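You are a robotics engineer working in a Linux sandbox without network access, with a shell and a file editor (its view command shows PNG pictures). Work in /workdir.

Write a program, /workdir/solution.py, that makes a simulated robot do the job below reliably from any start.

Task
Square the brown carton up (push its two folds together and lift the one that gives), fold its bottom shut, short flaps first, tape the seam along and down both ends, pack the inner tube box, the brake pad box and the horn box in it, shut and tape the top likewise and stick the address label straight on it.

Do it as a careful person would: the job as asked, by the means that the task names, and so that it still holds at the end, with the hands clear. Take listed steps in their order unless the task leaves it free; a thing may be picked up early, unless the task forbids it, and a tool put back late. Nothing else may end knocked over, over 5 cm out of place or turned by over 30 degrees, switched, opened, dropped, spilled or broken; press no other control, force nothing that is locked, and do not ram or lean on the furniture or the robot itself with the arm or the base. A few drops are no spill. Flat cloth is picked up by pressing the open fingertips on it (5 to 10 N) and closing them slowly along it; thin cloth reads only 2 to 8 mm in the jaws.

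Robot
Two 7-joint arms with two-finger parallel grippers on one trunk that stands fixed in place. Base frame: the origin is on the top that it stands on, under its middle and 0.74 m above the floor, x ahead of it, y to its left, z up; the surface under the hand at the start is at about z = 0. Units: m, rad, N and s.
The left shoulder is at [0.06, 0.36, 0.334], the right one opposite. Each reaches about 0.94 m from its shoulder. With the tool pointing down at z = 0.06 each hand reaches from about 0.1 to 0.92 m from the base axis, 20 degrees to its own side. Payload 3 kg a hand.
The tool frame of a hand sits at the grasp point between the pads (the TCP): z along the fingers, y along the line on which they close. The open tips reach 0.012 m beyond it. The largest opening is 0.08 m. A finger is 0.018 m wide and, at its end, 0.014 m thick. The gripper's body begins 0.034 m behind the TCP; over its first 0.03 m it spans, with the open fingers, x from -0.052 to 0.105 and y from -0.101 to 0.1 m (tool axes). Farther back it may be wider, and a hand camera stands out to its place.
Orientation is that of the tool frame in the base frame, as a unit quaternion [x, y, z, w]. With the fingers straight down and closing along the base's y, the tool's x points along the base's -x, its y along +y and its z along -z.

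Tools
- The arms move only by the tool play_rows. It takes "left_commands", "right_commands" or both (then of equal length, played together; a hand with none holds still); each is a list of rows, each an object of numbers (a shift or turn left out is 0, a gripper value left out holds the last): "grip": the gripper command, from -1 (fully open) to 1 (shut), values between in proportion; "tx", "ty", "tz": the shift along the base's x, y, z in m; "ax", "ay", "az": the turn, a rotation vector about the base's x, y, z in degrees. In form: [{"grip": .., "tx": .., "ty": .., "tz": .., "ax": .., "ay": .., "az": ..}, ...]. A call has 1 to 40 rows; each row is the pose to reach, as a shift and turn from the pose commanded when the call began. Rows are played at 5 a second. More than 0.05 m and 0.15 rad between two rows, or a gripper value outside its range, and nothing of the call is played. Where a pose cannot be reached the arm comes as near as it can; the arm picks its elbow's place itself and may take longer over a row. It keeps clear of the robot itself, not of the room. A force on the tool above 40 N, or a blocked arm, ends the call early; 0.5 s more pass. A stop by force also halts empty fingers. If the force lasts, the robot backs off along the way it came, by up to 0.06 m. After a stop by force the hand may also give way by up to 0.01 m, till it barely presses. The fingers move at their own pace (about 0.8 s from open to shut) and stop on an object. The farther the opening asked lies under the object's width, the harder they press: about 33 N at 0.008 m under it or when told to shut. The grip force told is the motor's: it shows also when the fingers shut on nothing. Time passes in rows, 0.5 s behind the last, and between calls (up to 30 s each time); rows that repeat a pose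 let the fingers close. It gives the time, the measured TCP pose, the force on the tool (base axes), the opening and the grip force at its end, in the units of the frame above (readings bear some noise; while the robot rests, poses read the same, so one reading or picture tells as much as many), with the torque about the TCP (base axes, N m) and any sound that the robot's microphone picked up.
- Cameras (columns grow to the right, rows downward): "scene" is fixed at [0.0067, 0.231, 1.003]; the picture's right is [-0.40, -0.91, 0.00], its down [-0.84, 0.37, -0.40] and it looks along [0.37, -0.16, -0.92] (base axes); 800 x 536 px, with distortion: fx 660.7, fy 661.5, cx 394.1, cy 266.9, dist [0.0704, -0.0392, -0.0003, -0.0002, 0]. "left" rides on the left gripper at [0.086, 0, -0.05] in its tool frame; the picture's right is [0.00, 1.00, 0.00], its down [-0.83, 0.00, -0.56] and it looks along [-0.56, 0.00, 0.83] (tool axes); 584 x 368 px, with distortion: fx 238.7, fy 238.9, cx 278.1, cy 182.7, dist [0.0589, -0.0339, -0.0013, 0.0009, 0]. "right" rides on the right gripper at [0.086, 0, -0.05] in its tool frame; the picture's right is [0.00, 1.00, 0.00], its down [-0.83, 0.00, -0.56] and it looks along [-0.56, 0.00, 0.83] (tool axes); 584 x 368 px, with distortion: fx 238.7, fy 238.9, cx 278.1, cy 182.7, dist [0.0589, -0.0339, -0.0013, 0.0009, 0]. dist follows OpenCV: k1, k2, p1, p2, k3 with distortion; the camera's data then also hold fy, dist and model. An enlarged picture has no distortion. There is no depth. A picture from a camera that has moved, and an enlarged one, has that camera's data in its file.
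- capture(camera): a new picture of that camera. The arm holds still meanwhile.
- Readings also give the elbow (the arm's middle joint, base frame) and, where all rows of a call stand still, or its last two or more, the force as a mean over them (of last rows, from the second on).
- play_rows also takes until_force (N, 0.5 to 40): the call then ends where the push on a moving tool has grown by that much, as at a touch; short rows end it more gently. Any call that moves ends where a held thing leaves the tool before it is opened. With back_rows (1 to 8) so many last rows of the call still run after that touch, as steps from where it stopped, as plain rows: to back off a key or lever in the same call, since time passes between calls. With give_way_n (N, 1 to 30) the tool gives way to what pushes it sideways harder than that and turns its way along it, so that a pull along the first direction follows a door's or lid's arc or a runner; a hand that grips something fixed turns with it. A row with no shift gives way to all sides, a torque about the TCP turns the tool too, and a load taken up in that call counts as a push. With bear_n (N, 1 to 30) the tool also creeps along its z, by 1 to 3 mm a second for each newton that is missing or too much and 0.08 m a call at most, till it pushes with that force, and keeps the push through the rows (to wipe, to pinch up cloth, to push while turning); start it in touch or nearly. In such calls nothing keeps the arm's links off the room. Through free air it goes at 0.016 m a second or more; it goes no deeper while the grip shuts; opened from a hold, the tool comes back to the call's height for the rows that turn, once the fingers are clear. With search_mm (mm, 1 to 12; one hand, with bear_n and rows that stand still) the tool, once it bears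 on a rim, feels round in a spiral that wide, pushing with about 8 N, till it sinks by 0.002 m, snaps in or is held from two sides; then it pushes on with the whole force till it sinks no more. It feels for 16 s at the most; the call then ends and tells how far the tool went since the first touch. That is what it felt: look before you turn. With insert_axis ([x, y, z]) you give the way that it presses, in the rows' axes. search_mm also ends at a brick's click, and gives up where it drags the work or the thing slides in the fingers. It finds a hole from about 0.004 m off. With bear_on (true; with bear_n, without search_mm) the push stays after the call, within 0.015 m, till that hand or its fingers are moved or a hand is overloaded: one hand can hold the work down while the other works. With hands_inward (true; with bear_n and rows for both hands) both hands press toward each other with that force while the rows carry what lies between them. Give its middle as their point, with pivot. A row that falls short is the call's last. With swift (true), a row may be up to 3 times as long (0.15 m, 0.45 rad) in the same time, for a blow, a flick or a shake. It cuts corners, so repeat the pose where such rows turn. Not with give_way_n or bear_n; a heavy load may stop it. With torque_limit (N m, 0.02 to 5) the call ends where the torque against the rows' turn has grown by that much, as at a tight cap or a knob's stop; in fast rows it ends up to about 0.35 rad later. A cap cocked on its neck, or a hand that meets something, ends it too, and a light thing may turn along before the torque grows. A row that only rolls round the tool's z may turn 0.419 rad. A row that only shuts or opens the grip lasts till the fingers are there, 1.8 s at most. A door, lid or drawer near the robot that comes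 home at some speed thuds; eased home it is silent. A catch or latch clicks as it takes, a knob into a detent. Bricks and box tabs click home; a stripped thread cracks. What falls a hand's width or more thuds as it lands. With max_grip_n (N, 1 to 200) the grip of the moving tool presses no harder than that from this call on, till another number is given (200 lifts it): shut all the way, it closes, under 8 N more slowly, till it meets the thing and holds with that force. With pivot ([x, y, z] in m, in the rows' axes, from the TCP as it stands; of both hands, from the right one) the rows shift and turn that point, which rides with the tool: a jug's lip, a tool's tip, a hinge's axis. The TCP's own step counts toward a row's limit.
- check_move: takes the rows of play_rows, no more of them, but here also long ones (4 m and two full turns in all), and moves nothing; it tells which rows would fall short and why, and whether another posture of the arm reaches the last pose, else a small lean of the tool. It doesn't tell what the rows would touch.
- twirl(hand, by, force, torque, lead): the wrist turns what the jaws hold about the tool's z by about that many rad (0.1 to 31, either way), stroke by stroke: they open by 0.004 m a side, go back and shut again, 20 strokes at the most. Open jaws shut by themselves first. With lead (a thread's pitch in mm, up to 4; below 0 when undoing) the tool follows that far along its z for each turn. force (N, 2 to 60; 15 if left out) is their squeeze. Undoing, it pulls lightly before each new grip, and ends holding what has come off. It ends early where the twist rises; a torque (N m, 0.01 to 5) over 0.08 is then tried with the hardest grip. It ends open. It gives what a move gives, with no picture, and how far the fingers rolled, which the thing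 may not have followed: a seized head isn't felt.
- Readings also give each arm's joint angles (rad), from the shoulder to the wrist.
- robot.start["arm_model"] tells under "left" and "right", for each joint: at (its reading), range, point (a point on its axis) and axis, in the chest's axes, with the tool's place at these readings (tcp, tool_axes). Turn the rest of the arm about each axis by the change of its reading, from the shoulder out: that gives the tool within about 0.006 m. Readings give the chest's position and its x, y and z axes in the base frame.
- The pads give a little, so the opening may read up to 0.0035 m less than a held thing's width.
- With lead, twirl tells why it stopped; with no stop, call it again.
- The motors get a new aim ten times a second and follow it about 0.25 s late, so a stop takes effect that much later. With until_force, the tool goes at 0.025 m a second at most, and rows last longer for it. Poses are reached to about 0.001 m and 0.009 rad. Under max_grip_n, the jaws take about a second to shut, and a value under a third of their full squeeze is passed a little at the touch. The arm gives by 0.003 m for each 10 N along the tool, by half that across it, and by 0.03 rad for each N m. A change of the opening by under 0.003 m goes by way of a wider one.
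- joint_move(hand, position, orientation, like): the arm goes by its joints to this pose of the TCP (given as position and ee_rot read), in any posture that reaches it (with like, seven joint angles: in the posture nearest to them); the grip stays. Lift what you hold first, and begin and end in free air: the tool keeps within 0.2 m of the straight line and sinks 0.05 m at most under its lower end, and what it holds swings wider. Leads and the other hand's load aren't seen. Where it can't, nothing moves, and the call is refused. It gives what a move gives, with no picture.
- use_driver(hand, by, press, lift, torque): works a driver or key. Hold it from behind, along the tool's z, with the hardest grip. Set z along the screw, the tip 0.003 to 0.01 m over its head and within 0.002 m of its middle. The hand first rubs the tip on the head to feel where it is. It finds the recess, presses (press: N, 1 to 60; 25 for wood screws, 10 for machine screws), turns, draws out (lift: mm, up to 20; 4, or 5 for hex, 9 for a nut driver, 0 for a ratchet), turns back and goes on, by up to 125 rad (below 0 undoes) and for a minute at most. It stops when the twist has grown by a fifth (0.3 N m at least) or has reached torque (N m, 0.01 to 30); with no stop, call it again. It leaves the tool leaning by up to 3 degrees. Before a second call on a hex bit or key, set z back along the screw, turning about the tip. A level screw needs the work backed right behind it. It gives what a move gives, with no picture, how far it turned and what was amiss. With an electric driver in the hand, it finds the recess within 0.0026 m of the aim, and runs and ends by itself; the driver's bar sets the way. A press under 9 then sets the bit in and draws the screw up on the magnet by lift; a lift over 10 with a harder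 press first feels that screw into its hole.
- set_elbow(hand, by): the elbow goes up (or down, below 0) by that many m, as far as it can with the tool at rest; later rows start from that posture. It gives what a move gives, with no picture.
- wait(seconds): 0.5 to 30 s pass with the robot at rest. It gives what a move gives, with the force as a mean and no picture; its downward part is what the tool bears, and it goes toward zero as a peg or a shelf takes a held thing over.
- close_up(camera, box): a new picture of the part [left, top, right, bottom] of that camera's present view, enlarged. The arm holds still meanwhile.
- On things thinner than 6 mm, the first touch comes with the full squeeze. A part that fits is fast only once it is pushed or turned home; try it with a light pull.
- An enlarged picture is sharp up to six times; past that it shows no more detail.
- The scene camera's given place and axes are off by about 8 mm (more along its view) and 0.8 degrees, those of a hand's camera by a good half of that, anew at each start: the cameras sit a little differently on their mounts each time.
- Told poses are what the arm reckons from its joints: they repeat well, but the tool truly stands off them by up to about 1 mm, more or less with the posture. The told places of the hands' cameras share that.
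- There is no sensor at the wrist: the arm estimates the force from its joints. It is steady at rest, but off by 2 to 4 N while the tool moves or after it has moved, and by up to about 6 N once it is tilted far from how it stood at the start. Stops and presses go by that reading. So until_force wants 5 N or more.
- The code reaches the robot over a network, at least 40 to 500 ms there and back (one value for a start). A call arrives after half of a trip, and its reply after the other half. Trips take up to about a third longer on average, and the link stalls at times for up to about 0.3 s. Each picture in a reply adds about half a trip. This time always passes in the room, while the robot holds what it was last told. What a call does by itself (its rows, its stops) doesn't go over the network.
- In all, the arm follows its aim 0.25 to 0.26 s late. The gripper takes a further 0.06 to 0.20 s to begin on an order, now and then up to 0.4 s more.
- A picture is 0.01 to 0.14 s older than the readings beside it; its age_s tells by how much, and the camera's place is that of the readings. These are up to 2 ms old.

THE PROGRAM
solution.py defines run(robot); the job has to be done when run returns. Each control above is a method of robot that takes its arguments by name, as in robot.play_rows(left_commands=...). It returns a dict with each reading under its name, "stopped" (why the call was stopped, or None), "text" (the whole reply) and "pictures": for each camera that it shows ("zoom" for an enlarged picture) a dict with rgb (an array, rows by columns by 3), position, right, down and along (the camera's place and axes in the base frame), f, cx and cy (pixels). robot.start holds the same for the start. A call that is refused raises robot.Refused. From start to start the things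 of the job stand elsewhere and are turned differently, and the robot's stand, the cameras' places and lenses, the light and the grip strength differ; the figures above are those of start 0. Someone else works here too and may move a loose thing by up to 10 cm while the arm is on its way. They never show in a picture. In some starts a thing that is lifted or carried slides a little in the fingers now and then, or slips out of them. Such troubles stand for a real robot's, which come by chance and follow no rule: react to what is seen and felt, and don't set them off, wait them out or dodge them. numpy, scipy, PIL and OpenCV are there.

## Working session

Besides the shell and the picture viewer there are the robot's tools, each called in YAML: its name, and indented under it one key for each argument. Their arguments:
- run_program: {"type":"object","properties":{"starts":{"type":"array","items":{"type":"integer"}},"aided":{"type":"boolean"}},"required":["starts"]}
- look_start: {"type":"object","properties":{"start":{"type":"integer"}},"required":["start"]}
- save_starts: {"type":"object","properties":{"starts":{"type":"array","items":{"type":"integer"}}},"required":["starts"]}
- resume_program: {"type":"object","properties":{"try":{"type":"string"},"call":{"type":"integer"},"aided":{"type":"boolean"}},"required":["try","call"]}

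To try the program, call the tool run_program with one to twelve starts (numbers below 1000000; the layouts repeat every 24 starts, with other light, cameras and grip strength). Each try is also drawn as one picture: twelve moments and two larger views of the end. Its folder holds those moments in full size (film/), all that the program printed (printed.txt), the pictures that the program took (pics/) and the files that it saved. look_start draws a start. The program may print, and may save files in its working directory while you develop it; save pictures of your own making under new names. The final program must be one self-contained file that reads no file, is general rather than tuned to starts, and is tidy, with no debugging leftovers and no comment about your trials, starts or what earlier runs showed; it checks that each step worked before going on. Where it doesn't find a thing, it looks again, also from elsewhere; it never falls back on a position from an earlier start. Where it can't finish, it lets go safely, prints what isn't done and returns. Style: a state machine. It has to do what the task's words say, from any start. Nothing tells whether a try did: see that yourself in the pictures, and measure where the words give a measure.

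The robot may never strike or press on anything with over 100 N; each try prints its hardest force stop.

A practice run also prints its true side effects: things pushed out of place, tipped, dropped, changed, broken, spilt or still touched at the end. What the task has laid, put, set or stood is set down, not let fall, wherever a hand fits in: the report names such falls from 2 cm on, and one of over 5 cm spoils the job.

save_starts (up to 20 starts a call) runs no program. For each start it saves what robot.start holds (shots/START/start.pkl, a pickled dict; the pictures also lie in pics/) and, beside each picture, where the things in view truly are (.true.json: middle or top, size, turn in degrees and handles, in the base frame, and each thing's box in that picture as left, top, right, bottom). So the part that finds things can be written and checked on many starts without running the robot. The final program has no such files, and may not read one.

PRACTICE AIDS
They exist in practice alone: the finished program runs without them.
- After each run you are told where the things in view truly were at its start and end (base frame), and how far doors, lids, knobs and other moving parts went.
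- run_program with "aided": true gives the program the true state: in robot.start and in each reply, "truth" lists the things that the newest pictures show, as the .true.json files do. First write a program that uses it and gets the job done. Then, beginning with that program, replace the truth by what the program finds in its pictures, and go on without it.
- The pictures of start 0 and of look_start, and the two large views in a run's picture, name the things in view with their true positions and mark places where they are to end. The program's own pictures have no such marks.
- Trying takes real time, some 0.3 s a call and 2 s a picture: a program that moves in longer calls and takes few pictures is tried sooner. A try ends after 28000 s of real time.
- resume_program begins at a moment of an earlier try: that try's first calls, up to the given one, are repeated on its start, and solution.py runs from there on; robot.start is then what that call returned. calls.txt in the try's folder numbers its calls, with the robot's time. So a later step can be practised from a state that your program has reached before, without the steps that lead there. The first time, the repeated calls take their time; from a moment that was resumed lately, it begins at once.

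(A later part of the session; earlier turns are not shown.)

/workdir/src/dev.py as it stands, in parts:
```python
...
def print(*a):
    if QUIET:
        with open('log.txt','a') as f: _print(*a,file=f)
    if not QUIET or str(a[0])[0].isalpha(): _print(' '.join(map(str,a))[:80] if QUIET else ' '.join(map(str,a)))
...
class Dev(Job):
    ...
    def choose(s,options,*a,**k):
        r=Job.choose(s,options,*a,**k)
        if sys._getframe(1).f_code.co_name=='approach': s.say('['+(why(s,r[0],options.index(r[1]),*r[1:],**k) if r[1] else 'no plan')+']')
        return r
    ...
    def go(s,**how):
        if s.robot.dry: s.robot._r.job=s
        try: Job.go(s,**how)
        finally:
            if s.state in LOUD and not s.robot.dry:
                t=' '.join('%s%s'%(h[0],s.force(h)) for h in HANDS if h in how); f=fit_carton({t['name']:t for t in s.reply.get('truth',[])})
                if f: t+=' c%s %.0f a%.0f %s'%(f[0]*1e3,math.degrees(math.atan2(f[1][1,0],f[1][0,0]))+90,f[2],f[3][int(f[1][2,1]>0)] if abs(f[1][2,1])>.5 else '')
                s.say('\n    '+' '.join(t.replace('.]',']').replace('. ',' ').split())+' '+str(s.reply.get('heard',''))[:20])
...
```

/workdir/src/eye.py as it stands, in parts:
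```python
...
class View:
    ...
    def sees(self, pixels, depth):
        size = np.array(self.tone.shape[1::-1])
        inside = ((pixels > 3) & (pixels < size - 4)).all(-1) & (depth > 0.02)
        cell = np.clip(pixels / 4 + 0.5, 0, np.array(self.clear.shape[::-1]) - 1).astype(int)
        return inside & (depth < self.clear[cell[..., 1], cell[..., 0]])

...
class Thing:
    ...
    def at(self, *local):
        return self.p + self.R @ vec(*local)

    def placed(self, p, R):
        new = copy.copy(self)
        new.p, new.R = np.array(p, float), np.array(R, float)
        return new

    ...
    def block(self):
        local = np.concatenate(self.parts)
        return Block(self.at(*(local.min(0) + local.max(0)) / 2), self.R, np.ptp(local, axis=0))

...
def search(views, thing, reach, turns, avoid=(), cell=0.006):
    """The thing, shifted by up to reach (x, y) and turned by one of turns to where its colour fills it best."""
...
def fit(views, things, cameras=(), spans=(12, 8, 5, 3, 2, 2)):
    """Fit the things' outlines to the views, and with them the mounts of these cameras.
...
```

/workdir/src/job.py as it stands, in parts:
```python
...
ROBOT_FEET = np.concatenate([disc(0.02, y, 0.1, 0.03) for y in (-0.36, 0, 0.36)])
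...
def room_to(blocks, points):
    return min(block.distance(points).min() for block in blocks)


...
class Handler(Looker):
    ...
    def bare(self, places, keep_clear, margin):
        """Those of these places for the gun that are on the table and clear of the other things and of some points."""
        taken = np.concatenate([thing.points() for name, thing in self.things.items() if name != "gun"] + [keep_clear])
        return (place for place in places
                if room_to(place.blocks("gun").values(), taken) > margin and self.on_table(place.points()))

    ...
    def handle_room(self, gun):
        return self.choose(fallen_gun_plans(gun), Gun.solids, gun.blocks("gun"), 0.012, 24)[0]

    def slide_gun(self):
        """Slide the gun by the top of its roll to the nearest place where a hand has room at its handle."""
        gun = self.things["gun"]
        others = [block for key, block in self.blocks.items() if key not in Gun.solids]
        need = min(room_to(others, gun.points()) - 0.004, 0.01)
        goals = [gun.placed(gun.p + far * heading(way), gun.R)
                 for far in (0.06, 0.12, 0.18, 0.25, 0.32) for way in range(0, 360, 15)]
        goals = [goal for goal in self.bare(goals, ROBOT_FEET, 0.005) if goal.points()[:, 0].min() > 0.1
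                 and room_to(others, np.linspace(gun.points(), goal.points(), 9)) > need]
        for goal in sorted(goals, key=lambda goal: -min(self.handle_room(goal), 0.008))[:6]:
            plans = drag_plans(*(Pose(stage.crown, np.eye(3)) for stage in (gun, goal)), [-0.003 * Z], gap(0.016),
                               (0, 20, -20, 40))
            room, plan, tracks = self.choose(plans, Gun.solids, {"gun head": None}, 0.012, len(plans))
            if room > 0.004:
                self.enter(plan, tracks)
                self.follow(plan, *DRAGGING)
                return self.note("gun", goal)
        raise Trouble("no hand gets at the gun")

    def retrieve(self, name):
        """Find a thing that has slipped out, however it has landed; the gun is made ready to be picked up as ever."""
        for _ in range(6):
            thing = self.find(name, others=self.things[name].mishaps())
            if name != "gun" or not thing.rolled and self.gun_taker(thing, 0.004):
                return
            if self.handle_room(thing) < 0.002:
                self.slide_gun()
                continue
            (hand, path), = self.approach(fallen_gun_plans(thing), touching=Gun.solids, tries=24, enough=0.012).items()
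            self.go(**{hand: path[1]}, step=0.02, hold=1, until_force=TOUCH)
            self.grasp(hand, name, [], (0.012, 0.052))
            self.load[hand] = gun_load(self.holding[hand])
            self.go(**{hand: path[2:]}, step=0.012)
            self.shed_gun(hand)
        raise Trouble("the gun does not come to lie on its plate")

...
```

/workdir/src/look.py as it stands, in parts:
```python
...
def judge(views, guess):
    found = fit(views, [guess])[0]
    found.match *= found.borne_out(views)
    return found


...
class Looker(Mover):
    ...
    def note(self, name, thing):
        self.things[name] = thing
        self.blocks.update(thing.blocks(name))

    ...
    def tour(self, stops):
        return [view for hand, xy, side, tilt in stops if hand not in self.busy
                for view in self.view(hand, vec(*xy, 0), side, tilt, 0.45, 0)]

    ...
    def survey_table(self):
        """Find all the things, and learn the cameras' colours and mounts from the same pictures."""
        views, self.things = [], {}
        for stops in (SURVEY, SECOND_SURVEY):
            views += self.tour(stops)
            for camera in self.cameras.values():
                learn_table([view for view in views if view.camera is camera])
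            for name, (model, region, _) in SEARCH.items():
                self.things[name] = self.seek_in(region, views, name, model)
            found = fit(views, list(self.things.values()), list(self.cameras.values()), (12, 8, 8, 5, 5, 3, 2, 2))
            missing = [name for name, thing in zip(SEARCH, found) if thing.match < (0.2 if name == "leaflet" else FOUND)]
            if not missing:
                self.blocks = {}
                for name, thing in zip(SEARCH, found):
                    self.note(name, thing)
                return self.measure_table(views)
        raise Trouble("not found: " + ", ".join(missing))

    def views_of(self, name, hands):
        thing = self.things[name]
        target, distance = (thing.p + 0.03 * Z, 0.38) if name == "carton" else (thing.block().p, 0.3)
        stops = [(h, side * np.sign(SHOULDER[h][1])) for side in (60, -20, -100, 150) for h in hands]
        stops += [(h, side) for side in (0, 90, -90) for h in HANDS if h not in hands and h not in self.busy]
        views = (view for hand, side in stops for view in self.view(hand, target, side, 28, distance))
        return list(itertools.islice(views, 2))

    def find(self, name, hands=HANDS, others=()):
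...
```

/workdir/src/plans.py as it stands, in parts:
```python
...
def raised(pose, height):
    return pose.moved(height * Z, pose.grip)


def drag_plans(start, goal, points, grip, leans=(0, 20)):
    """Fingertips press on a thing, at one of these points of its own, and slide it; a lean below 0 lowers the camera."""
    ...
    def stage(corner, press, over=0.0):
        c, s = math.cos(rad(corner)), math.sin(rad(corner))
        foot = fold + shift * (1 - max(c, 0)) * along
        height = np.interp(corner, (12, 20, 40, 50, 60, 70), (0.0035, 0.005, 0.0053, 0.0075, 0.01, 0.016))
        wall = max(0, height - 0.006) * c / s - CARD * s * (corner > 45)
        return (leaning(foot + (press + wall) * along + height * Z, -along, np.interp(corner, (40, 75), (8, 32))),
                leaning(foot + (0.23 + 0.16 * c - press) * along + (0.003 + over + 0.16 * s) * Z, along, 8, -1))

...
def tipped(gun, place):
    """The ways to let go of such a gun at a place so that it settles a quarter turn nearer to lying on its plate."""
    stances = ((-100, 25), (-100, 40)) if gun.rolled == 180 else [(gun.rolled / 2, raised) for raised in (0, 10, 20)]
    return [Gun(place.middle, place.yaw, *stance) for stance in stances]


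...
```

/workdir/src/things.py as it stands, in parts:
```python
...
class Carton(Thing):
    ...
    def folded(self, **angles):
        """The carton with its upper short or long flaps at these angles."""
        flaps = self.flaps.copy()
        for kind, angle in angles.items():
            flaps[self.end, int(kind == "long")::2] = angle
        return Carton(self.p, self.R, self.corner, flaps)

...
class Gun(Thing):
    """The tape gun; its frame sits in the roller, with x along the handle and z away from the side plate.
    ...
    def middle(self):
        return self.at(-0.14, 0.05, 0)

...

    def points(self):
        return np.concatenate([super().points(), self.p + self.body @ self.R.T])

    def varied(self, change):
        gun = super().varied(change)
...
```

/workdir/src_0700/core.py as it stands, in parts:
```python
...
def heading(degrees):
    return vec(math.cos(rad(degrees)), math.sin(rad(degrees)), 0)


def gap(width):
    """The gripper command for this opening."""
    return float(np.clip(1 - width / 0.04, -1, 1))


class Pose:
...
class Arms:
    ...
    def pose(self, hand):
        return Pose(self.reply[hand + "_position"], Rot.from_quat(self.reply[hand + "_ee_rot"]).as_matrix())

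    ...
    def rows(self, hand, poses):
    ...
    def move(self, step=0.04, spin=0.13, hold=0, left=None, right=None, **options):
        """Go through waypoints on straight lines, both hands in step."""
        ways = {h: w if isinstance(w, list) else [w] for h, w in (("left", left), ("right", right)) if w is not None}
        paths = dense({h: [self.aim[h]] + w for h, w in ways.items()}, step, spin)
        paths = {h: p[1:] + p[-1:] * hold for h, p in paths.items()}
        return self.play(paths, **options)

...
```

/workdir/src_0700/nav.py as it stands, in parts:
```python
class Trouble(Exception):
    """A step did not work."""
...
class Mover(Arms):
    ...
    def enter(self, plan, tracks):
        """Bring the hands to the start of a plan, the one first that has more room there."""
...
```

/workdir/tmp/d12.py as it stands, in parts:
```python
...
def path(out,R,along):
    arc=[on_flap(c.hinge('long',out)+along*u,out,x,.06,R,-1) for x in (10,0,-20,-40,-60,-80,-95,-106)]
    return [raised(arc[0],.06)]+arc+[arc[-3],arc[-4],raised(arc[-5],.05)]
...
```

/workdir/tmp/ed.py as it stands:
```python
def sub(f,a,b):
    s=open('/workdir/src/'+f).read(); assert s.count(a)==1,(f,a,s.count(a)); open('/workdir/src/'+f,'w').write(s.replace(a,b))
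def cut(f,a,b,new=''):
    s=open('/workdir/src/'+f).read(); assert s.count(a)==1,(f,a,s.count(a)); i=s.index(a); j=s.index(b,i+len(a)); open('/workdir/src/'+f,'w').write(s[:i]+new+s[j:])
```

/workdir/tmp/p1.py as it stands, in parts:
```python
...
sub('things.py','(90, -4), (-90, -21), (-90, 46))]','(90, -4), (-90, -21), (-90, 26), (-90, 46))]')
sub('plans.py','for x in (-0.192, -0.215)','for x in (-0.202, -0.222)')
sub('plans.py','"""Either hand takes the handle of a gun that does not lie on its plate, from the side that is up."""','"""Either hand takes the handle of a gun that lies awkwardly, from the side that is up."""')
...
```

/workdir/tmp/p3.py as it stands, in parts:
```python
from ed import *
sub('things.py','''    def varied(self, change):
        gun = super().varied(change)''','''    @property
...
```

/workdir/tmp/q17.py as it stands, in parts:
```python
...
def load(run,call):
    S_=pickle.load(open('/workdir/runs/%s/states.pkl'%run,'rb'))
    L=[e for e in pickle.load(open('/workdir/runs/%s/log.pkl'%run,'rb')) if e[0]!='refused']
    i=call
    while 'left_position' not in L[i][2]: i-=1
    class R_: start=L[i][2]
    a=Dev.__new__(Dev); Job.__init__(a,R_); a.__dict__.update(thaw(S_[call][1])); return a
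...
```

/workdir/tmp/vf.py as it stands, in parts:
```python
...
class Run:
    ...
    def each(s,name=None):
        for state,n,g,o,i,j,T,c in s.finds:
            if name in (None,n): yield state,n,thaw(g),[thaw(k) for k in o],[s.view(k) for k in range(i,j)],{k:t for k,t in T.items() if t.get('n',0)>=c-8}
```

```bash
cd /workdir; echo == 5; cut -c1-420 runs/068_start5/log.txt | head -9; echo == 10; sed -n '/DROP/,$p' runs/068_start10/log.txt | sed 's/.*DROP/DROP/' | cut -c1-300 | head -9; echo == 12;  sed -n '/DROP/,$p' runs/068_start12/log.txt | sed 's/.*DROP/DROP/; s/err([^)]*) fl.*\] gun/gun/' | cut -c1-200 | head -22
```

```text
== 5
0 survey: ends[-54.  65.]
30 make_room: inner err(-0.0,-1.8,-0) m0.90 [#6 15] l-inne w51.2 put[29. 45.]
47 make_room: brake err(-0.4,1.9,1) m0.68 [#91 15] r-brak w69.6 put[ 49. -42.]
70 make_room: gun err(-1.5,-0.3,0) m0.86 [#0 18] l-gun w22.0 hw20.7(x1.4 z0.2 a0.0) hw20.6(x0.8 z0.4 a0.1) put[ 29. -28.]
96 make_room: gun err(-1.1,-0.4,-0) m0.91 [#0 18] r-gun w22.0 hw20.8(x1.6 z-0.5 a0.0) hw20.8(x1.9 z-0.3 a0.6) put[ 34. -38.]
make_room: there is no good place for the gun
 (306,44,11 a2 m0.96) err(0.2,0.0,0.3,0.2 a-0)
137 make_room:
make_room: the gun is not to be seen
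== 10
DROP back at[ 39. -24.  36.]
tape: the held thing left the tool
 (267,19,8 a88 m0.00) err(0.0,0.8,0.8,0.0 a-0) fl[90 90 90 90]/[90 90 90 90] gun err(2.7,-0.9,0) m0.51
check_tape: stopped in row 3 (right hand): the force on the tool passed its limit at 40 N (the readings are from after the stop); the commanded pose is now the measured one
 true[ 267. -144.   27.] y-1.0 t176 est r180/-2 (267,19,8 a88 m0.00) err(0.2,0.4,0.9,0.0 a0) fl[90 90 90 90]/[90 90 90 90]
fold_long: the gun is not to be seen
 true[ 266. -143.   29.] y0.0 t180 est r180/-2 (267,19,8 a88 m0.00) err(0.1,0.8,0.8,-0.0 a0) fl[90 90 90 90]/[90 90 90 90]
fold_long: the gun is not to be seen
 true[ 266. -143.   29.] y0.0 t180 est r180/-2 (267,19,8 a88 m0.00) err(0.1,0.9,0.8,0.0 a0) fl[90 90 90 90]/[90 90 90 90]
== 12
DROP out at[ 47. -11.  35.]
tape: the held thing left the tool
 (286,3,-2 a89 m0.70) gun err(11.4,5.1,2) m0.42
 true[443.  91.  64.] y-106.0 t90 est r180/12 [#1 9 |l carton 35@2/9 at gun handle 3] l-gun w35.2 put[ 42. -32.] gun err(-0.1,-0.4,-1) m0.69
check_tape: stopped in row 7 (left hand): the force on the tool passed its limit at 40 N (the readings are from after the stop); the commanded pose is now the measured one
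 true[ 497. -313.   49.] y177.0 t90 est r-90/-22 (287,3,-3 a89 m0.70) gun err(-0.5,1.1,-0) m0.61
 true[ 473. -315.   49.] y174.0 t90 est r-90/-20 [#4 12 |r bounds 32@8/9 at gun roll 6] r-gun w34.0 put[ 45. -29.] gun err(-2.0,-0.2,-1) m0.86
 true[ 413. -351.   29.] y-68.0 t0 est r0/0
651 fold_long: gun err(-1.5,0.1,-1) m0.88 [#0 18] r-gun w22.0 hw21.7(x1.8 z0.4 a0.2) hw21.3(x1.5 z0.2 a0.5) put[ 30. -45.]
677 fold_long: [#0 25] (273,-1,0 a89 m0.72) err(2.4,-1.2,0.9,0.3 a-0) fl[74 49 79 47]/[87 48 87 48] [#0 25] [#0 14 |l pole 16@2/19] (271,0,-1 a90 m0.00) err(-0.6,0.0,1.2,-0.6 a0) fl[90 90 90 90]/[90 9
DROP back at[ 28. -25.  36.]
tape: the held thing left the tool
 (274,27,6 a90 m0.00) gun err(2.3,-6.0,-1) m0.59
 true[ 366. -137.   49.] y-117.0 t90 est r-90/-24 gun err(4.7,-15.2,2) m0.69
 true[ 366. -137.   49.] y-117.0 t90 est r-90/-28 gun err(4.3,-15.2,2) m0.69
 true[ 366. -137.   49.] y-117.0 t90 est r-90/-28 gun err(4.5,-16.3,2) m0.71
 true[ 366. -137.   49.] y-117.0 t90 est r-90/-28 gun err(4.7,-14.1,2) m0.71
 true[ 366. -137.   49.] y-117.0 t90 est r-90/-27 gun err(4.3,-14.7,2) m0.68
check_tape: the gun does not come to lie on its plate
 true[ 366. -137.   49.] y-117.0 t90 est r-90/-28 (273,26,7 a90 m0.00) gun err(4.3,-13.3,1) m0.72
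 true[ 366. -137.   49.] y-117.0 t90 est r-90/-27 gun err(3.8,-14.0,2) m0.71
 true[ 366. -137.   49.] y-117.0 t90 est r-90/-27 gun err(4.5,-16.2,2) m0.69
```

```bash
cd /workdir; sed -n 1,107p src/eye.py; sed -n 170,280p src/eye.py; cat tmp/vf.py | head -30
```

```text
def ramp(value, low, high):
    return np.clip((value - low) / (high - low), 0, 1)


class Camera:
    """What has been learnt of a hand's camera: how it sits off its told place, and the table's colour in it."""

    def __init__(self):
        self.mount = np.zeros(6)
        self.table = None


class View:
    """A picture, its camera's place, and how far off the robot's own parts block it."""

    def __init__(self, picture, camera, centres, radii):
        self.camera = camera
        self.p = np.array(picture["position"], float)
        self.R = np.column_stack([picture[k] for k in ("right", "down", "along")])
        self.focal = vec(picture["f"], picture.get("fy", picture["f"]))
        self.middle = vec(picture["cx"], picture["cy"])
        self.dist = picture.get("dist", np.zeros(5))
        red, green, blue = np.log(cv2.GaussianBlur(np.float32(picture["rgb"]), (0, 0), 0.6) + 4).transpose(2, 0, 1)
        self.tone = np.stack([red - green, blue - green, green], -1)
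        self.maps = {}
        rows, columns = np.mgrid[0:green.shape[0]:4, 0:green.shape[1]:4]
        rays = np.stack([(columns - self.middle[0]) / self.focal[0], (rows - self.middle[1]) / self.focal[1],
                         np.ones(rows.shape)], -1)
        centres = (centres - self.p) @ self.R
        along = rays / np.linalg.norm(rays, axis=-1, keepdims=True) @ centres.T
        hit = (along > 0) & ((centres ** 2).sum(1) - along ** 2 < radii ** 2)
        self.clear = np.where(hit, centres[:, 2], 9.0).min(-1)

    def project(self, points, change=0):
        """Pixels and depths of points in the base frame."""
        mount = self.camera.mount + change
        q = (points - self.p) @ self.R - mount[3:]
        q = q - np.cross(mount[:3], q)
        depth = q[..., 2]
        x, y = (np.clip(q[..., k] / np.maximum(depth, 0.01), -1.5, 1.5) for k in (0, 1))
        k1, k2, p1, p2, k3 = self.dist
        r2 = x * x + y * y
        gain = 1 + k1 * r2 + k2 * r2 ** 2 + k3 * r2 ** 3
        bent = np.stack([x * gain + 2 * p1 * x * y + p2 * (r2 + 2 * x * x),
                         y * gain + p1 * (r2 + 2 * y * y) + 2 * p2 * x * y], -1)
        return bent * self.focal + self.middle, np.where(r2 < 2.2, depth, -1.0)

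    def sees(self, pixels, depth):
        size = np.array(self.tone.shape[1::-1])
        inside = ((pixels > 3) & (pixels < size - 4)).all(-1) & (depth > 0.02)
        cell = np.clip(pixels / 4 + 0.5, 0, np.array(self.clear.shape[::-1]) - 1).astype(int)
        return inside & (depth < self.clear[cell[..., 1], cell[..., 0]])

    def colour(self, name):
        """How surely each pixel has this colour, judged against the table's."""
        if name not in self.maps:
            u, v, light = (self.tone - self.camera.table).transpose(2, 0, 1)
            warm, off = 0.63 * u - 0.78 * v, 0.78 * u + 0.63 * v
            self.maps[name] = np.float32({
                "warmth": lambda: warm,
                "brown": lambda: ramp(warm, 0.28, 0.42) * ramp(abs(off), 0.24, 0.14),
                "white": lambda: ramp(warm, 0.06, 0.16) * ramp(warm, 0.42, 0.32) * ramp(abs(off), 0.2, 0.1)
                * ramp(light, -0.2, 0.1),
                "red": lambda: ramp(off, 0.15, 0.4),
                "dark": lambda: ramp(light, -1.6, -2.2),
                "green": lambda: ramp(off, -0.15, -0.35) * ramp(v, 0.0, -0.15) * ramp(u, 0.05, -0.1),
                "blue": lambda: ramp(warm, -0.12, -0.35) * ramp(v, 0.05, 0.2),
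                "not table": lambda: np.maximum(ramp(np.hypot(u, v), 0.1, 0.26), ramp(light, 0.35, 0.55)),
            }[name]())
        return self.maps[name]

    def read(self, image, pixels):
        return np.stack([map_coordinates(layer, [pixels[..., 1], pixels[..., 0]], order=1, mode="nearest")
                         for layer in np.atleast_3d(image).transpose(2, 0, 1)], -1).reshape(
            pixels.shape[:-1] + image.shape[2:])


def learn_table(views):
    """Find the table's colour in one camera's views: the commonest among the bluer ones in front of the robot."""
    floor = np.stack(np.meshgrid(np.arange(0.15, 0.5, 0.01), np.arange(-0.3, 0.45, 0.01), 0), -1).reshape(-1, 3)
    tones = []
    for view in views:
        pixels, depth = view.project(floor)
        tones.append(view.read(view.tone, pixels[view.sees(pixels, depth)]))
    tones = np.concatenate(tones)
    table = np.median(tones[np.argsort(tones[:, 0] - tones[:, 1])[:len(tones) // 3]], 0)
    for _ in range(5):
        table = np.median(tones[np.linalg.norm(tones[:, :2] - table[:2], axis=1) < 0.08], 0)
    views[0].camera.table = table


def share(views, colour, points):
    """For each point, the share of the views that show this colour there, and the number that see it."""
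    total, count = 0.0, 0
    for view in views:
        pixels, depth = view.project(points)
        seen = view.sees(pixels, depth)
        total, count = total + seen * view.read(view.colour(colour), pixels), count + seen
    return total / np.maximum(count, 1), count


def cuboid(low, high):
    return np.array(list(itertools.product(*zip(low, high))), float)


    heights, level = np.unique(np.round((thing.p[2] + inner[:, 2]) / 0.015) * 0.015, return_inverse=True)
    grid = np.stack(np.meshgrid(heights, xs, ys, indexing="ij"), -1)[..., [1, 2, 0]]
    filled, count = share(views, thing.colour, grid)
    if thing.edge != thing.colour:
        filled = 0.6 * filled + 0.4 * share(views, thing.edge, grid)[0]
    filled = (filled * count + 0.3) / (count + 1)
    for block in avoid:
        filled[block.distance(grid) < 0] = 0
    best = (-math.inf, None)
    for angle in turns:
        cells = np.round(inner @ turn(Z, rad(angle)).T / cell).astype(int) + rim
        score = sum(sign * filled[k, i:i + 2 * steps[0] + 1, j:j + 2 * steps[1] + 1]
                    for sign, k, (i, j, _) in zip(signs, level, cells))
        if score.max() > best[0]:
            shift = cell * (np.unravel_index(score.argmax(), score.shape) - steps)
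            best = (score.max(), np.pad([*shift, rad(angle)], (0, len(thing.slack) - 3)))
    return thing.varied(best[1])


def cover(views, thing):
    """How many cells of the views the thing covers that have its colour, less those that do not."""
    total = 0.0
    for view in views:
        pixels, depth = view.project(thing.corners())
        mask = np.zeros(view.clear.shape, np.uint8)
        for part in np.split(pixels, np.cumsum([len(part) for part in thing.parts])[:-1]):
            cv2.fillConvexPoly(mask, cv2.convexHull(np.int32(4 * part)), 1, shift=4)
        total += ((2 * view.colour(thing.colour)[::4, ::4] - 1) * mask)[view.clear > depth.mean()].sum()
    return total


def outline(view, thing):
    """Points on the thing's outline in a view: the two corners that each lies between, how far along, its normal."""
    pixels, depth = view.project(thing.corners())
    hulls, first = [], 0
    for part in thing.parts:
        own = slice(first, first + len(part))
        if depth[own].min() > 0.02:
            a = first + cv2.convexHull(np.float32(pixels[own]), returnPoints=False)[:, 0]
            side = pixels[np.roll(a, -1)] - pixels[a]
            length = np.linalg.norm(side, axis=1) + 1e-9
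            hulls.append((a, np.roll(a, -1), side[:, ::-1] * (1, -1) / length[:, None], length))
        first += len(part)
    if not hulls:
        return np.zeros(0, int), np.zeros(0, int), np.zeros((0, 1)), np.zeros((0, 2))
    a, b, normal, length = map(np.concatenate, zip(*hulls))
    count = np.round(length / 5).astype(int)
    t = np.concatenate([(np.arange(n) + 0.5) / max(n, 1) for n in count])[:, None]
    a, b, normal = (np.repeat(v, count, 0) for v in (a, b, normal))
    outside = pixels[a] + t * (pixels[b] - pixels[a]) + 0.3 * normal
    keep = np.all([(outside @ n.T - (pixels[c] * n).sum(1)).max(1) > 0 for c, _, n, _ in hulls], 0)
    return a[keep], b[keep], t[keep], normal[keep]


def edges(view, colour, pixels, normal, span):
    """How far out along each normal the colour ends, and how clearly."""
    s = np.arange(-span - 3, span + 3.1, 0.5)
    profile = view.read(view.colour(colour), pixels[:, None] + s[:, None] * normal[:, None])
    summed = np.cumsum(profile, 1)
    inner, outer = (summed[:, 6:-6] - summed[:, :-12]) / 6, (summed[:, 12:] - summed[:, 6:-6]) / 6
    k = ((inner - outer) * (1 - 0.3 * (s[6:-6] / span) ** 2)).argmax(1)
    row = np.arange(len(k))
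    drop = np.maximum(-np.diff(profile, axis=1), 0)[row[:, None], k[:, None] + np.arange(3, 10)]
    return s[k + 3] + 0.25 + 0.5 * (drop @ np.arange(7)) / (drop.sum(1) + 1e-6), (inner - outer)[row, k]


def fit(views, things, cameras=(), spans=(12, 8, 5, 3, 2, 2)):
    """Fit the things' outlines to the views, and with them the mounts of these cameras.

    Each thing comes back with its match: the share of its visible outline that lies on an edge.
    """
    slack = np.concatenate([np.append(t.slack, 0.7) for t in things] + [[0.008] * 3 + [0.005] * 3] * len(cameras))
    starts = np.cumsum([0] + [len(t.slack) + 1 for t in things] + [6] * len(cameras))
    state = np.zeros(len(slack))
    state[starts[len(things)]:] = np.ravel([c.mount for c in cameras])
    for span in spans:
        H, g = np.diag(slack ** -2.0), -state / slack ** 2
        found = []
        for thing, i, j in zip(things, starts, starts[1:]):
            now = thing.varied(state[i:j - 1])
            corners = np.array([now.corners()] + [thing.varied(state[i:j - 1] + d).corners()
                                                  for d in np.diag(1e-3 * thing.slack)])
            hits = shown = 0
            for view in views:
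                a, b, t, normal = outline(view, now)
                points = corners[:, a] + t * (corners[:, b] - corners[:, a])
                pixels, depth = view.project(points)
                seen = view.sees(pixels[0] + 3 * normal, depth[0]) & view.sees(pixels[0], depth[0])
                if not seen.any():
                    continue
                points, pixels, normal = points[0, seen], pixels[:, seen], normal[seen]
                offset, clear = edges(view, thing.edge, pixels[0], normal, span)
                offset -= state[j - 1]
                J = np.zeros((len(offset), len(state)))
                J[:, i:j - 1] = ((pixels[1:] - pixels[0]) * normal).sum(-1).T / (1e-3 * thing.slack)
                J[:, j - 1] = 1
                if view.camera in cameras:
                    k = starts[len(things) + cameras.index(view.camera)]
                    J[:, k:k + 6] = np.array([((view.project(points, d)[0] - pixels[0]) * normal).sum(-1)
                                              for d in 1e-5 * np.eye(6)]).T / 1e-5
                weight = ramp(clear, 0.25, 0.6) / (1 + (offset / (0.35 * span)) ** 2) / (0.5 * span) ** 2
                H, g = H + (J.T * weight) @ J, g + (J.T * weight) @ offset
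                hits, shown = hits + np.sum((clear > 0.35) & (abs(offset) < 1.5)), shown + len(offset)
            found.append(hits / (shown + 10))
        state = state + np.linalg.solve(H, g)
        for camera, k in zip(cameras, starts[len(things):]):
            camera.mount = state[k:k + 6]
    out = [thing.varied(state[i:j - 1]) for thing, i, j in zip(things, starts, starts[1:])]
    for thing, match in zip(out, found):
        thing.match = match
    return out
# offline replay of recorded finds
import sys; sys.path.insert(0,'/workdir'); sys.path.insert(0,'/workdir/tmp')
import camlib, pickle, glob, os
for f in ('core','kin','nav','eye','things','look','plans','job','dev'): exec(compile(open('/workdir/src/%s.py'%f).read(),f,'exec'))
np.set_printoptions(precision=0,suppress=True,linewidth=200)
exec('def draw'+open('/workdir/tmp/vt.py').read().split('def draw')[1])
class Run:
    def __init__(s,d):
        d=glob.glob('/workdir/runs/%s*'%d)[0]; s.meta,s.finds,cams=pickle.load(open(d+'/views.pkl','rb')); s.cams=thaw(cams)
        s.files=[f for f in sorted(glob.glob(d+'/pics/*.png'),key=lambda f:int(os.path.basename(f).split('_')[0])) if '/000_' not in f and 'scene' not in f]
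        s.files=s.files[len(s.files)-len(s.meta):]
    def view(s,i):
        h,x,r=s.meta[i]; pic=camlib.load(s.files[i]); v=View(pic,s.cams[h],x,r); v.rgb=pic['rgb']; return v
    def each(s,name=None):
        for state,n,g,o,i,j,T,c in s.finds:
            if name in (None,n): yield state,n,thaw(g),[thaw(k) for k in o],[s.view(k) for k in range(i,j)],{k:t for k,t in T.items() if t.get('n',0)>=c-8}
```

```bash
cd /workdir/tmp; cat > p5.py <<'P'
from ed import *
sub('eye.py','''        rays = np.stack([(columns - self.middle[0]) / self.focal[0], (rows - self.middle[1]) / self.focal[1],
                         np.ones(rows.shape)], -1)
        centres = (centres - self.p) @ self.R
        along = rays / np.linalg.norm(rays, axis=-1, keepdims=True) @ centres.T
''','''        self.rays = np.dstack([(np.dstack([columns, rows]) - self.middle) / self.focal, np.ones(rows.shape)])
        centres = (centres - self.p) @ self.R
        along = self.rays / np.linalg.norm(self.rays, axis=-1, keepdims=True) @ centres.T
''')
sub('eye.py','''    def project(self, points, change=0):''','''    def screen(self, block):
        """Take what lies behind this block to be hidden too."""
        origin, rays = (self.p - block.p) @ block.R, self.rays @ self.R.T @ block.R
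        near, far = np.sort([(side * block.size / 2 - origin) / rays for side in (-1, 1)], 0)
        near, far = near.max(-1), far.min(-1)
        self.clear = np.minimum(self.clear, np.where((0 < near) & (near < far), near, 9.0))

    def project(self, points, change=0):''')
sub('look.py','''        views = (view for hand, side in stops for view in self.view(hand, target, side, 28, distance))
        return list(itertools.islice(views, 2))
''','''        views = (view for hand, side in stops for view in self.screened(name, self.view(hand, target, side, 28, distance))
                 if name == "carton" or view.sees(*view.project(target)))
        return list(itertools.islice(views, 2))

    def screened(self, name, views):
        """The views as they serve for this thing: a standing carton may hide it."""
        if name != "carton" and self.carton.standing:
            for view in views:
                view.screen(self.carton.folded(short=90, long=90).block())
        return views
''')
sub('look.py','views += self.tour(stops)\n                fits','views += self.screened(name, self.tour(stops))\n                fits')
sub('things.py','''    def points(self):
        return np.concatenate([super().points(), self.p + self.body @ self.R.T])

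''','''    def outskirts(self):
        """Points on the whole of it, not only on its red parts."""
        return np.concatenate([self.points(), self.p + self.body @ self.R.T])

''')
cut('job.py','        need = min(room_to(others, gun.points())','    def retrieve(','''        need = min(room_to(others, gun.outskirts()) - 0.004, 0.01)
        goals = [gun.placed(gun.p + far * heading(way), gun.R)
                 for far in (0.06, 0.12, 0.18, 0.25, 0.32) for way in range(0, 360, 15)]
        goals = [goal for goal in self.bare(goals, ROBOT_FEET, 0.005) if goal.outskirts()[:, 0].min() > 0.1
                 and room_to(others, np.linspace(gun.outskirts(), goal.outskirts(), 9)) > need]
        for goal in sorted(goals, key=lambda goal: -min(self.handle_room(goal), 0.008))[:6]:
            plans = drag_plans(*(Pose(stage.crown, np.eye(3)) for stage in (gun, goal)), [0 * Z], gap(0.016), (0, 20, -20, 40))
            room, plan, tracks = self.choose(plans, Gun.solids, {"gun head": None}, 0.012, len(plans))
            if room > 0.004:
                self.enter(plan, tracks)
                (hand, path), = plan.items()
                self.move(**{hand: [raised(path[2], 0.02), raised(path[2], -0.025)]}, step=0.005, until_force=7)
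                deeper = self.pose(hand).p[2] - 0.003 - path[2].p[2]
                self.note("gun", goal)
                return self.go(**{hand: [raised(pose, deeper) for pose in path[2:]]}, step=0.008)
        raise Trouble("no hand gets at the gun")

''')
sub('plans.py','''    stances = ((-100, 25), (-100, 40)) if gun.rolled == 180 else [(gun.rolled / 2, raised) for raised in (0, 10, 20)]
    return [Gun(place.middle, place.yaw, *stance) for stance in stances]
''','''    rolled, heights = {0: (0, (0,)), 180: (-100, (25, 40))}.get(gun.rolled, (gun.rolled / 2, (0, 10, 20)))
    return [Gun(place.middle, place.yaw, rolled, raised) for raised in heights]
''')
P
python3 p5.py; cat > g9.py <<'P'
from vf import *
import sys
# replays the recorded gun finds with the carton as a screen
for run in sys.argv[1:]:
    R=Run(run); carton=None; n=0
    S_=pickle.load(open(glob.glob('/workdir/runs/%s'%run)[0]+'/states.pkl','rb'))
    for state,name,g,o,views,T in R.each():
        if name=='carton':
            carton=fit(views[:2],[g])[0]; continue
        if carton is None: continue
        tgt=g.block().p; s0=[bool(v.sees(*v.project(tgt))) for v in views[:2]]
        if carton.standing:
            for v in views: v.screen(carton.folded(short=90,long=90).block())
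        s1=[bool(v.sees(*v.project(tgt))) for v in views[:2]]
        if name!='gun' or not o:
            if not all(s1) or len(views)>2: print(run,state,name,s0,s1,len(views),'%.2f'%judge(views[:2],g).match,name=='gun' and (g.rolled,g.raised))
            continue
        q=T.get('red tape gun'); n+=1
        if not q or n>7: continue
        out=[]
        for vs in (views[:2],views):
            fits=[judge(vs,k) for k in (g,*o)]
            if max(f.match for f in fits)<.85: fits+=[judge(vs,search(vs,k,(.11,.11),range(-40,41,5))) for k in (g,*o)]
            b=max(fits,key=lambda f:f.match); out.append('r%d/%.0f m%.2f err%s'%(b.rolled,b.raised,b.match,1e3*(b.at(-.1415,.0505,0)-q['centre'])))
            if len(views)==2: break
        print(run,s0,s1,len(views),np.array(q['centre'])*1e3,q['yaw'],q['tilt'],out)
P
export OMP_NUM_THREADS=1; (timeout 550 python3 g9.py 068_start10 068_start5 > o1.txt 2>&1 &  timeout 550 python3 g9.py 068_start12 065_start3 065_start9 > o2.txt 2>&1; wait); cat o1.txt o2.txt | cut -c1-200
```

```text
068_start10 [True, True] [True, True] 2 [ 267. -144.   27.] -1.0 176 ['r90/-7 m0.53 err[-14.  22.  18.]']
068_start5 make_room gun [True, True] [True, True] 16 0.13 (0.0, 20)
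068_start5 make_room gun [True, True] [True, True] 16 0.12 (0.0, 20)
068_start5 make_room gun [True, True] [True, True] 16 0.12 (0.0, 20)
068_start5 make_room gun [True, True] [True, True] 16 0.10 (0.0, 20)
068_start12 [True, True] [True, True] 2 [ 332. -279.   29.] -173.0 0 ['r0/0 m0.86 err[ 2. -0.  0.]']
068_start12 [True, True] [True, True] 2 [ 328. -321.   29.] 30.0 0 ['r0/0 m0.80 err[-1. -2.  0.]']
068_start12 [True, True] [True, True] 10 [443.  91.  64.] -106.0 90 ['r180/-1 m0.06 err[-31. -53. -39.]', 'r-90/-26 m0.16 err[ 0. 14. -3.]']
068_start12 [True, True] [True, True] 2 [ 497. -313.   49.] 177.0 90 ['r-90/-22 m0.69 err[0. 1. 0.]']
068_start12 [True, True] [True, True] 2 [ 473. -315.   49.] 174.0 90 ['r-90/-20 m0.61 err[ 0.  0. -1.]']
068_start12 [True, True] [True, True] 2 [ 413. -351.   29.] -68.0 0 ['r0/0 m0.86 err[-1.  2.  0.]']
Traceback (most recent call last):
  File "/workdir/tmp/g9.py", line 5, in <module>
    R=Run(run); carton=None; n=0
  File "/workdir/tmp/vf.py", line 9, in __init__
    d=glob.glob('/workdir/runs/%s*'%d)[0]; s.meta,s.finds,cams=pickle.load(open(d+'/views.pkl','rb')); s.cams=thaw(cams)
      ~~~~~~~~~~~~~~~~~~~~~~~~~~~~~~~~^^^
IndexError: list index out of range
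```

```bash
cd /workdir; wc -l src/*.py; cat b.sh mk.sh; ls runs | tail -30; cat tmp/p5.py
```

```text
   158 src/core.py
   156 src/dev.py
    32 src/devbase.py
   286 src/eye.py
   715 src/job.py
   236 src/kin.py
   215 src/look.py
   245 src/nav.py
   356 src/plans.py
   183 src/things.py
  2582 total
#!/bin/sh
# usage: ./b.sh 'python overrides' [RUN CALL]   (dev build; with RUN CALL embeds that saved state)
cd /workdir; cat src/core.py src/kin.py src/nav.py src/eye.py src/things.py src/look.py src/plans.py src/job.py src/dev.py > solution.py
echo "$1" >> solution.py
[ -n "$2" ] && python3 - "$2" "$3" >> solution.py <<'P'
import sys,pickle,zlib,base64
S=pickle.load(open('/workdir/runs/%s/states.pkl'%sys.argv[1],'rb')); n=int(sys.argv[2])
print('RESUME=%r'%base64.b64encode(zlib.compress(pickle.dumps((n,*S[n])))).decode())
P
exit 0
#!/bin/sh
# usage: ./mk.sh files...  -> solution.py
cd /workdir && cat "$@" > solution.py
065_start5
065_start6
066_start0
066_start11
066_start12
066_start3
067_start0
067_start1
067_start10
067_start11
067_start12
067_start13
067_start14
067_start2
067_start4
067_start7
067_start8
067_start9
068_start0
068_start1
068_start10
068_start12
068_start13
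068_start15
068_start16
068_start18
068_start3
068_start5
068_start7
068_start9
from ed import *
sub('eye.py','''        rays = np.stack([(columns - self.middle[0]) / self.focal[0], (rows - self.middle[1]) / self.focal[1],
                         np.ones(rows.shape)], -1)
        centres = (centres - self.p) @ self.R
        along = rays / np.linalg.norm(rays, axis=-1, keepdims=True) @ centres.T
''','''        self.rays = np.dstack([(np.dstack([columns, rows]) - self.middle) / self.focal, np.ones(rows.shape)])
        centres = (centres - self.p) @ self.R
        along = self.rays / np.linalg.norm(self.rays, axis=-1, keepdims=True) @ centres.T
''')
sub('eye.py','''    def project(self, points, change=0):''','''    def screen(self, block):
        """Take what lies behind this block to be hidden too."""
        origin, rays = (self.p - block.p) @ block.R, self.rays @ self.R.T @ block.R
        near, far = np.sort([(side * block.size / 2 - origin) / rays for side in (-1, 1)], 0)
        near, far = near.max(-1), far.min(-1)
        self.clear = np.minimum(self.clear, np.where((0 < near) & (near < far), near, 9.0))

    def project(self, points, change=0):''')
sub('look.py','''        views = (view for hand, side in stops for view in self.view(hand, target, side, 28, distance))
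        return list(itertools.islice(views, 2))
''','''        views = (view for hand, side in stops for view in self.screened(name, self.view(hand, target, side, 28, distance))
                 if name == "carton" or view.sees(*view.project(target)))
        return list(itertools.islice(views, 2))

    def screened(self, name, views):
        """The views as they serve for this thing: a standing carton may hide it."""
        if name != "carton" and self.carton.standing:
            for view in views:
                view.screen(self.carton.folded(short=90, long=90).block())
        return views
''')
sub('look.py','views += self.tour(stops)\n                fits','views += self.screened(name, self.tour(stops))\n                fits')
sub('things.py','''    def points(self):
        return np.concatenate([super().points(), self.p + self.body @ self.R.T])

''','''    def outskirts(self):
        """Points on the whole of it, not only on its red parts."""
        return np.concatenate([self.points(), self.p + self.body @ self.R.T])

''')
cut('job.py','        need = min(room_to(others, gun.points())','    def retrieve(','''        need = min(room_to(others, gun.outskirts()) - 0.004, 0.01)
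        goals = [gun.placed(gun.p + far * heading(way), gun.R)
                 for far in (0.06, 0.12, 0.18, 0.25, 0.32) for way in range(0, 360, 15)]
        goals = [goal for goal in self.bare(goals, ROBOT_FEET, 0.005) if goal.outskirts()[:, 0].min() > 0.1
                 and room_to(others, np.linspace(gun.outskirts(), goal.outskirts(), 9)) > need]
        for goal in sorted(goals, key=lambda goal: -min(self.handle_room(goal), 0.008))[:6]:
            plans = drag_plans(*(Pose(stage.crown, np.eye(3)) for stage in (gun, goal)), [0 * Z], gap(0.016), (0, 20, -20, 40))
            room, plan, tracks = self.choose(plans, Gun.solids, {"gun head": None}, 0.012, len(plans))
            if room > 0.004:
                self.enter(plan, tracks)
                (hand, path), = plan.items()
                self.move(**{hand: [raised(path[2], 0.02), raised(path[2], -0.025)]}, step=0.005, until_force=7)
                deeper = self.pose(hand).p[2] - 0.003 - path[2].p[2]
                self.note("gun", goal)
                return self.go(**{hand: [raised(pose, deeper) for pose in path[2:]]}, step=0.008)
        raise Trouble("no hand gets at the gun")

''')
sub('plans.py','''    stances = ((-100, 25), (-100, 40)) if gun.rolled == 180 else [(gun.rolled / 2, raised) for raised in (0, 10, 20)]
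    return [Gun(place.middle, place.yaw, *stance) for stance in stances]
''','''    rolled, heights = {0: (0, (0,)), 180: (-100, (25, 40))}.get(gun.rolled, (gun.rolled / 2, (0, 10, 20)))
    return [Gun(place.middle, place.yaw, rolled, raised) for raised in heights]
''')
```

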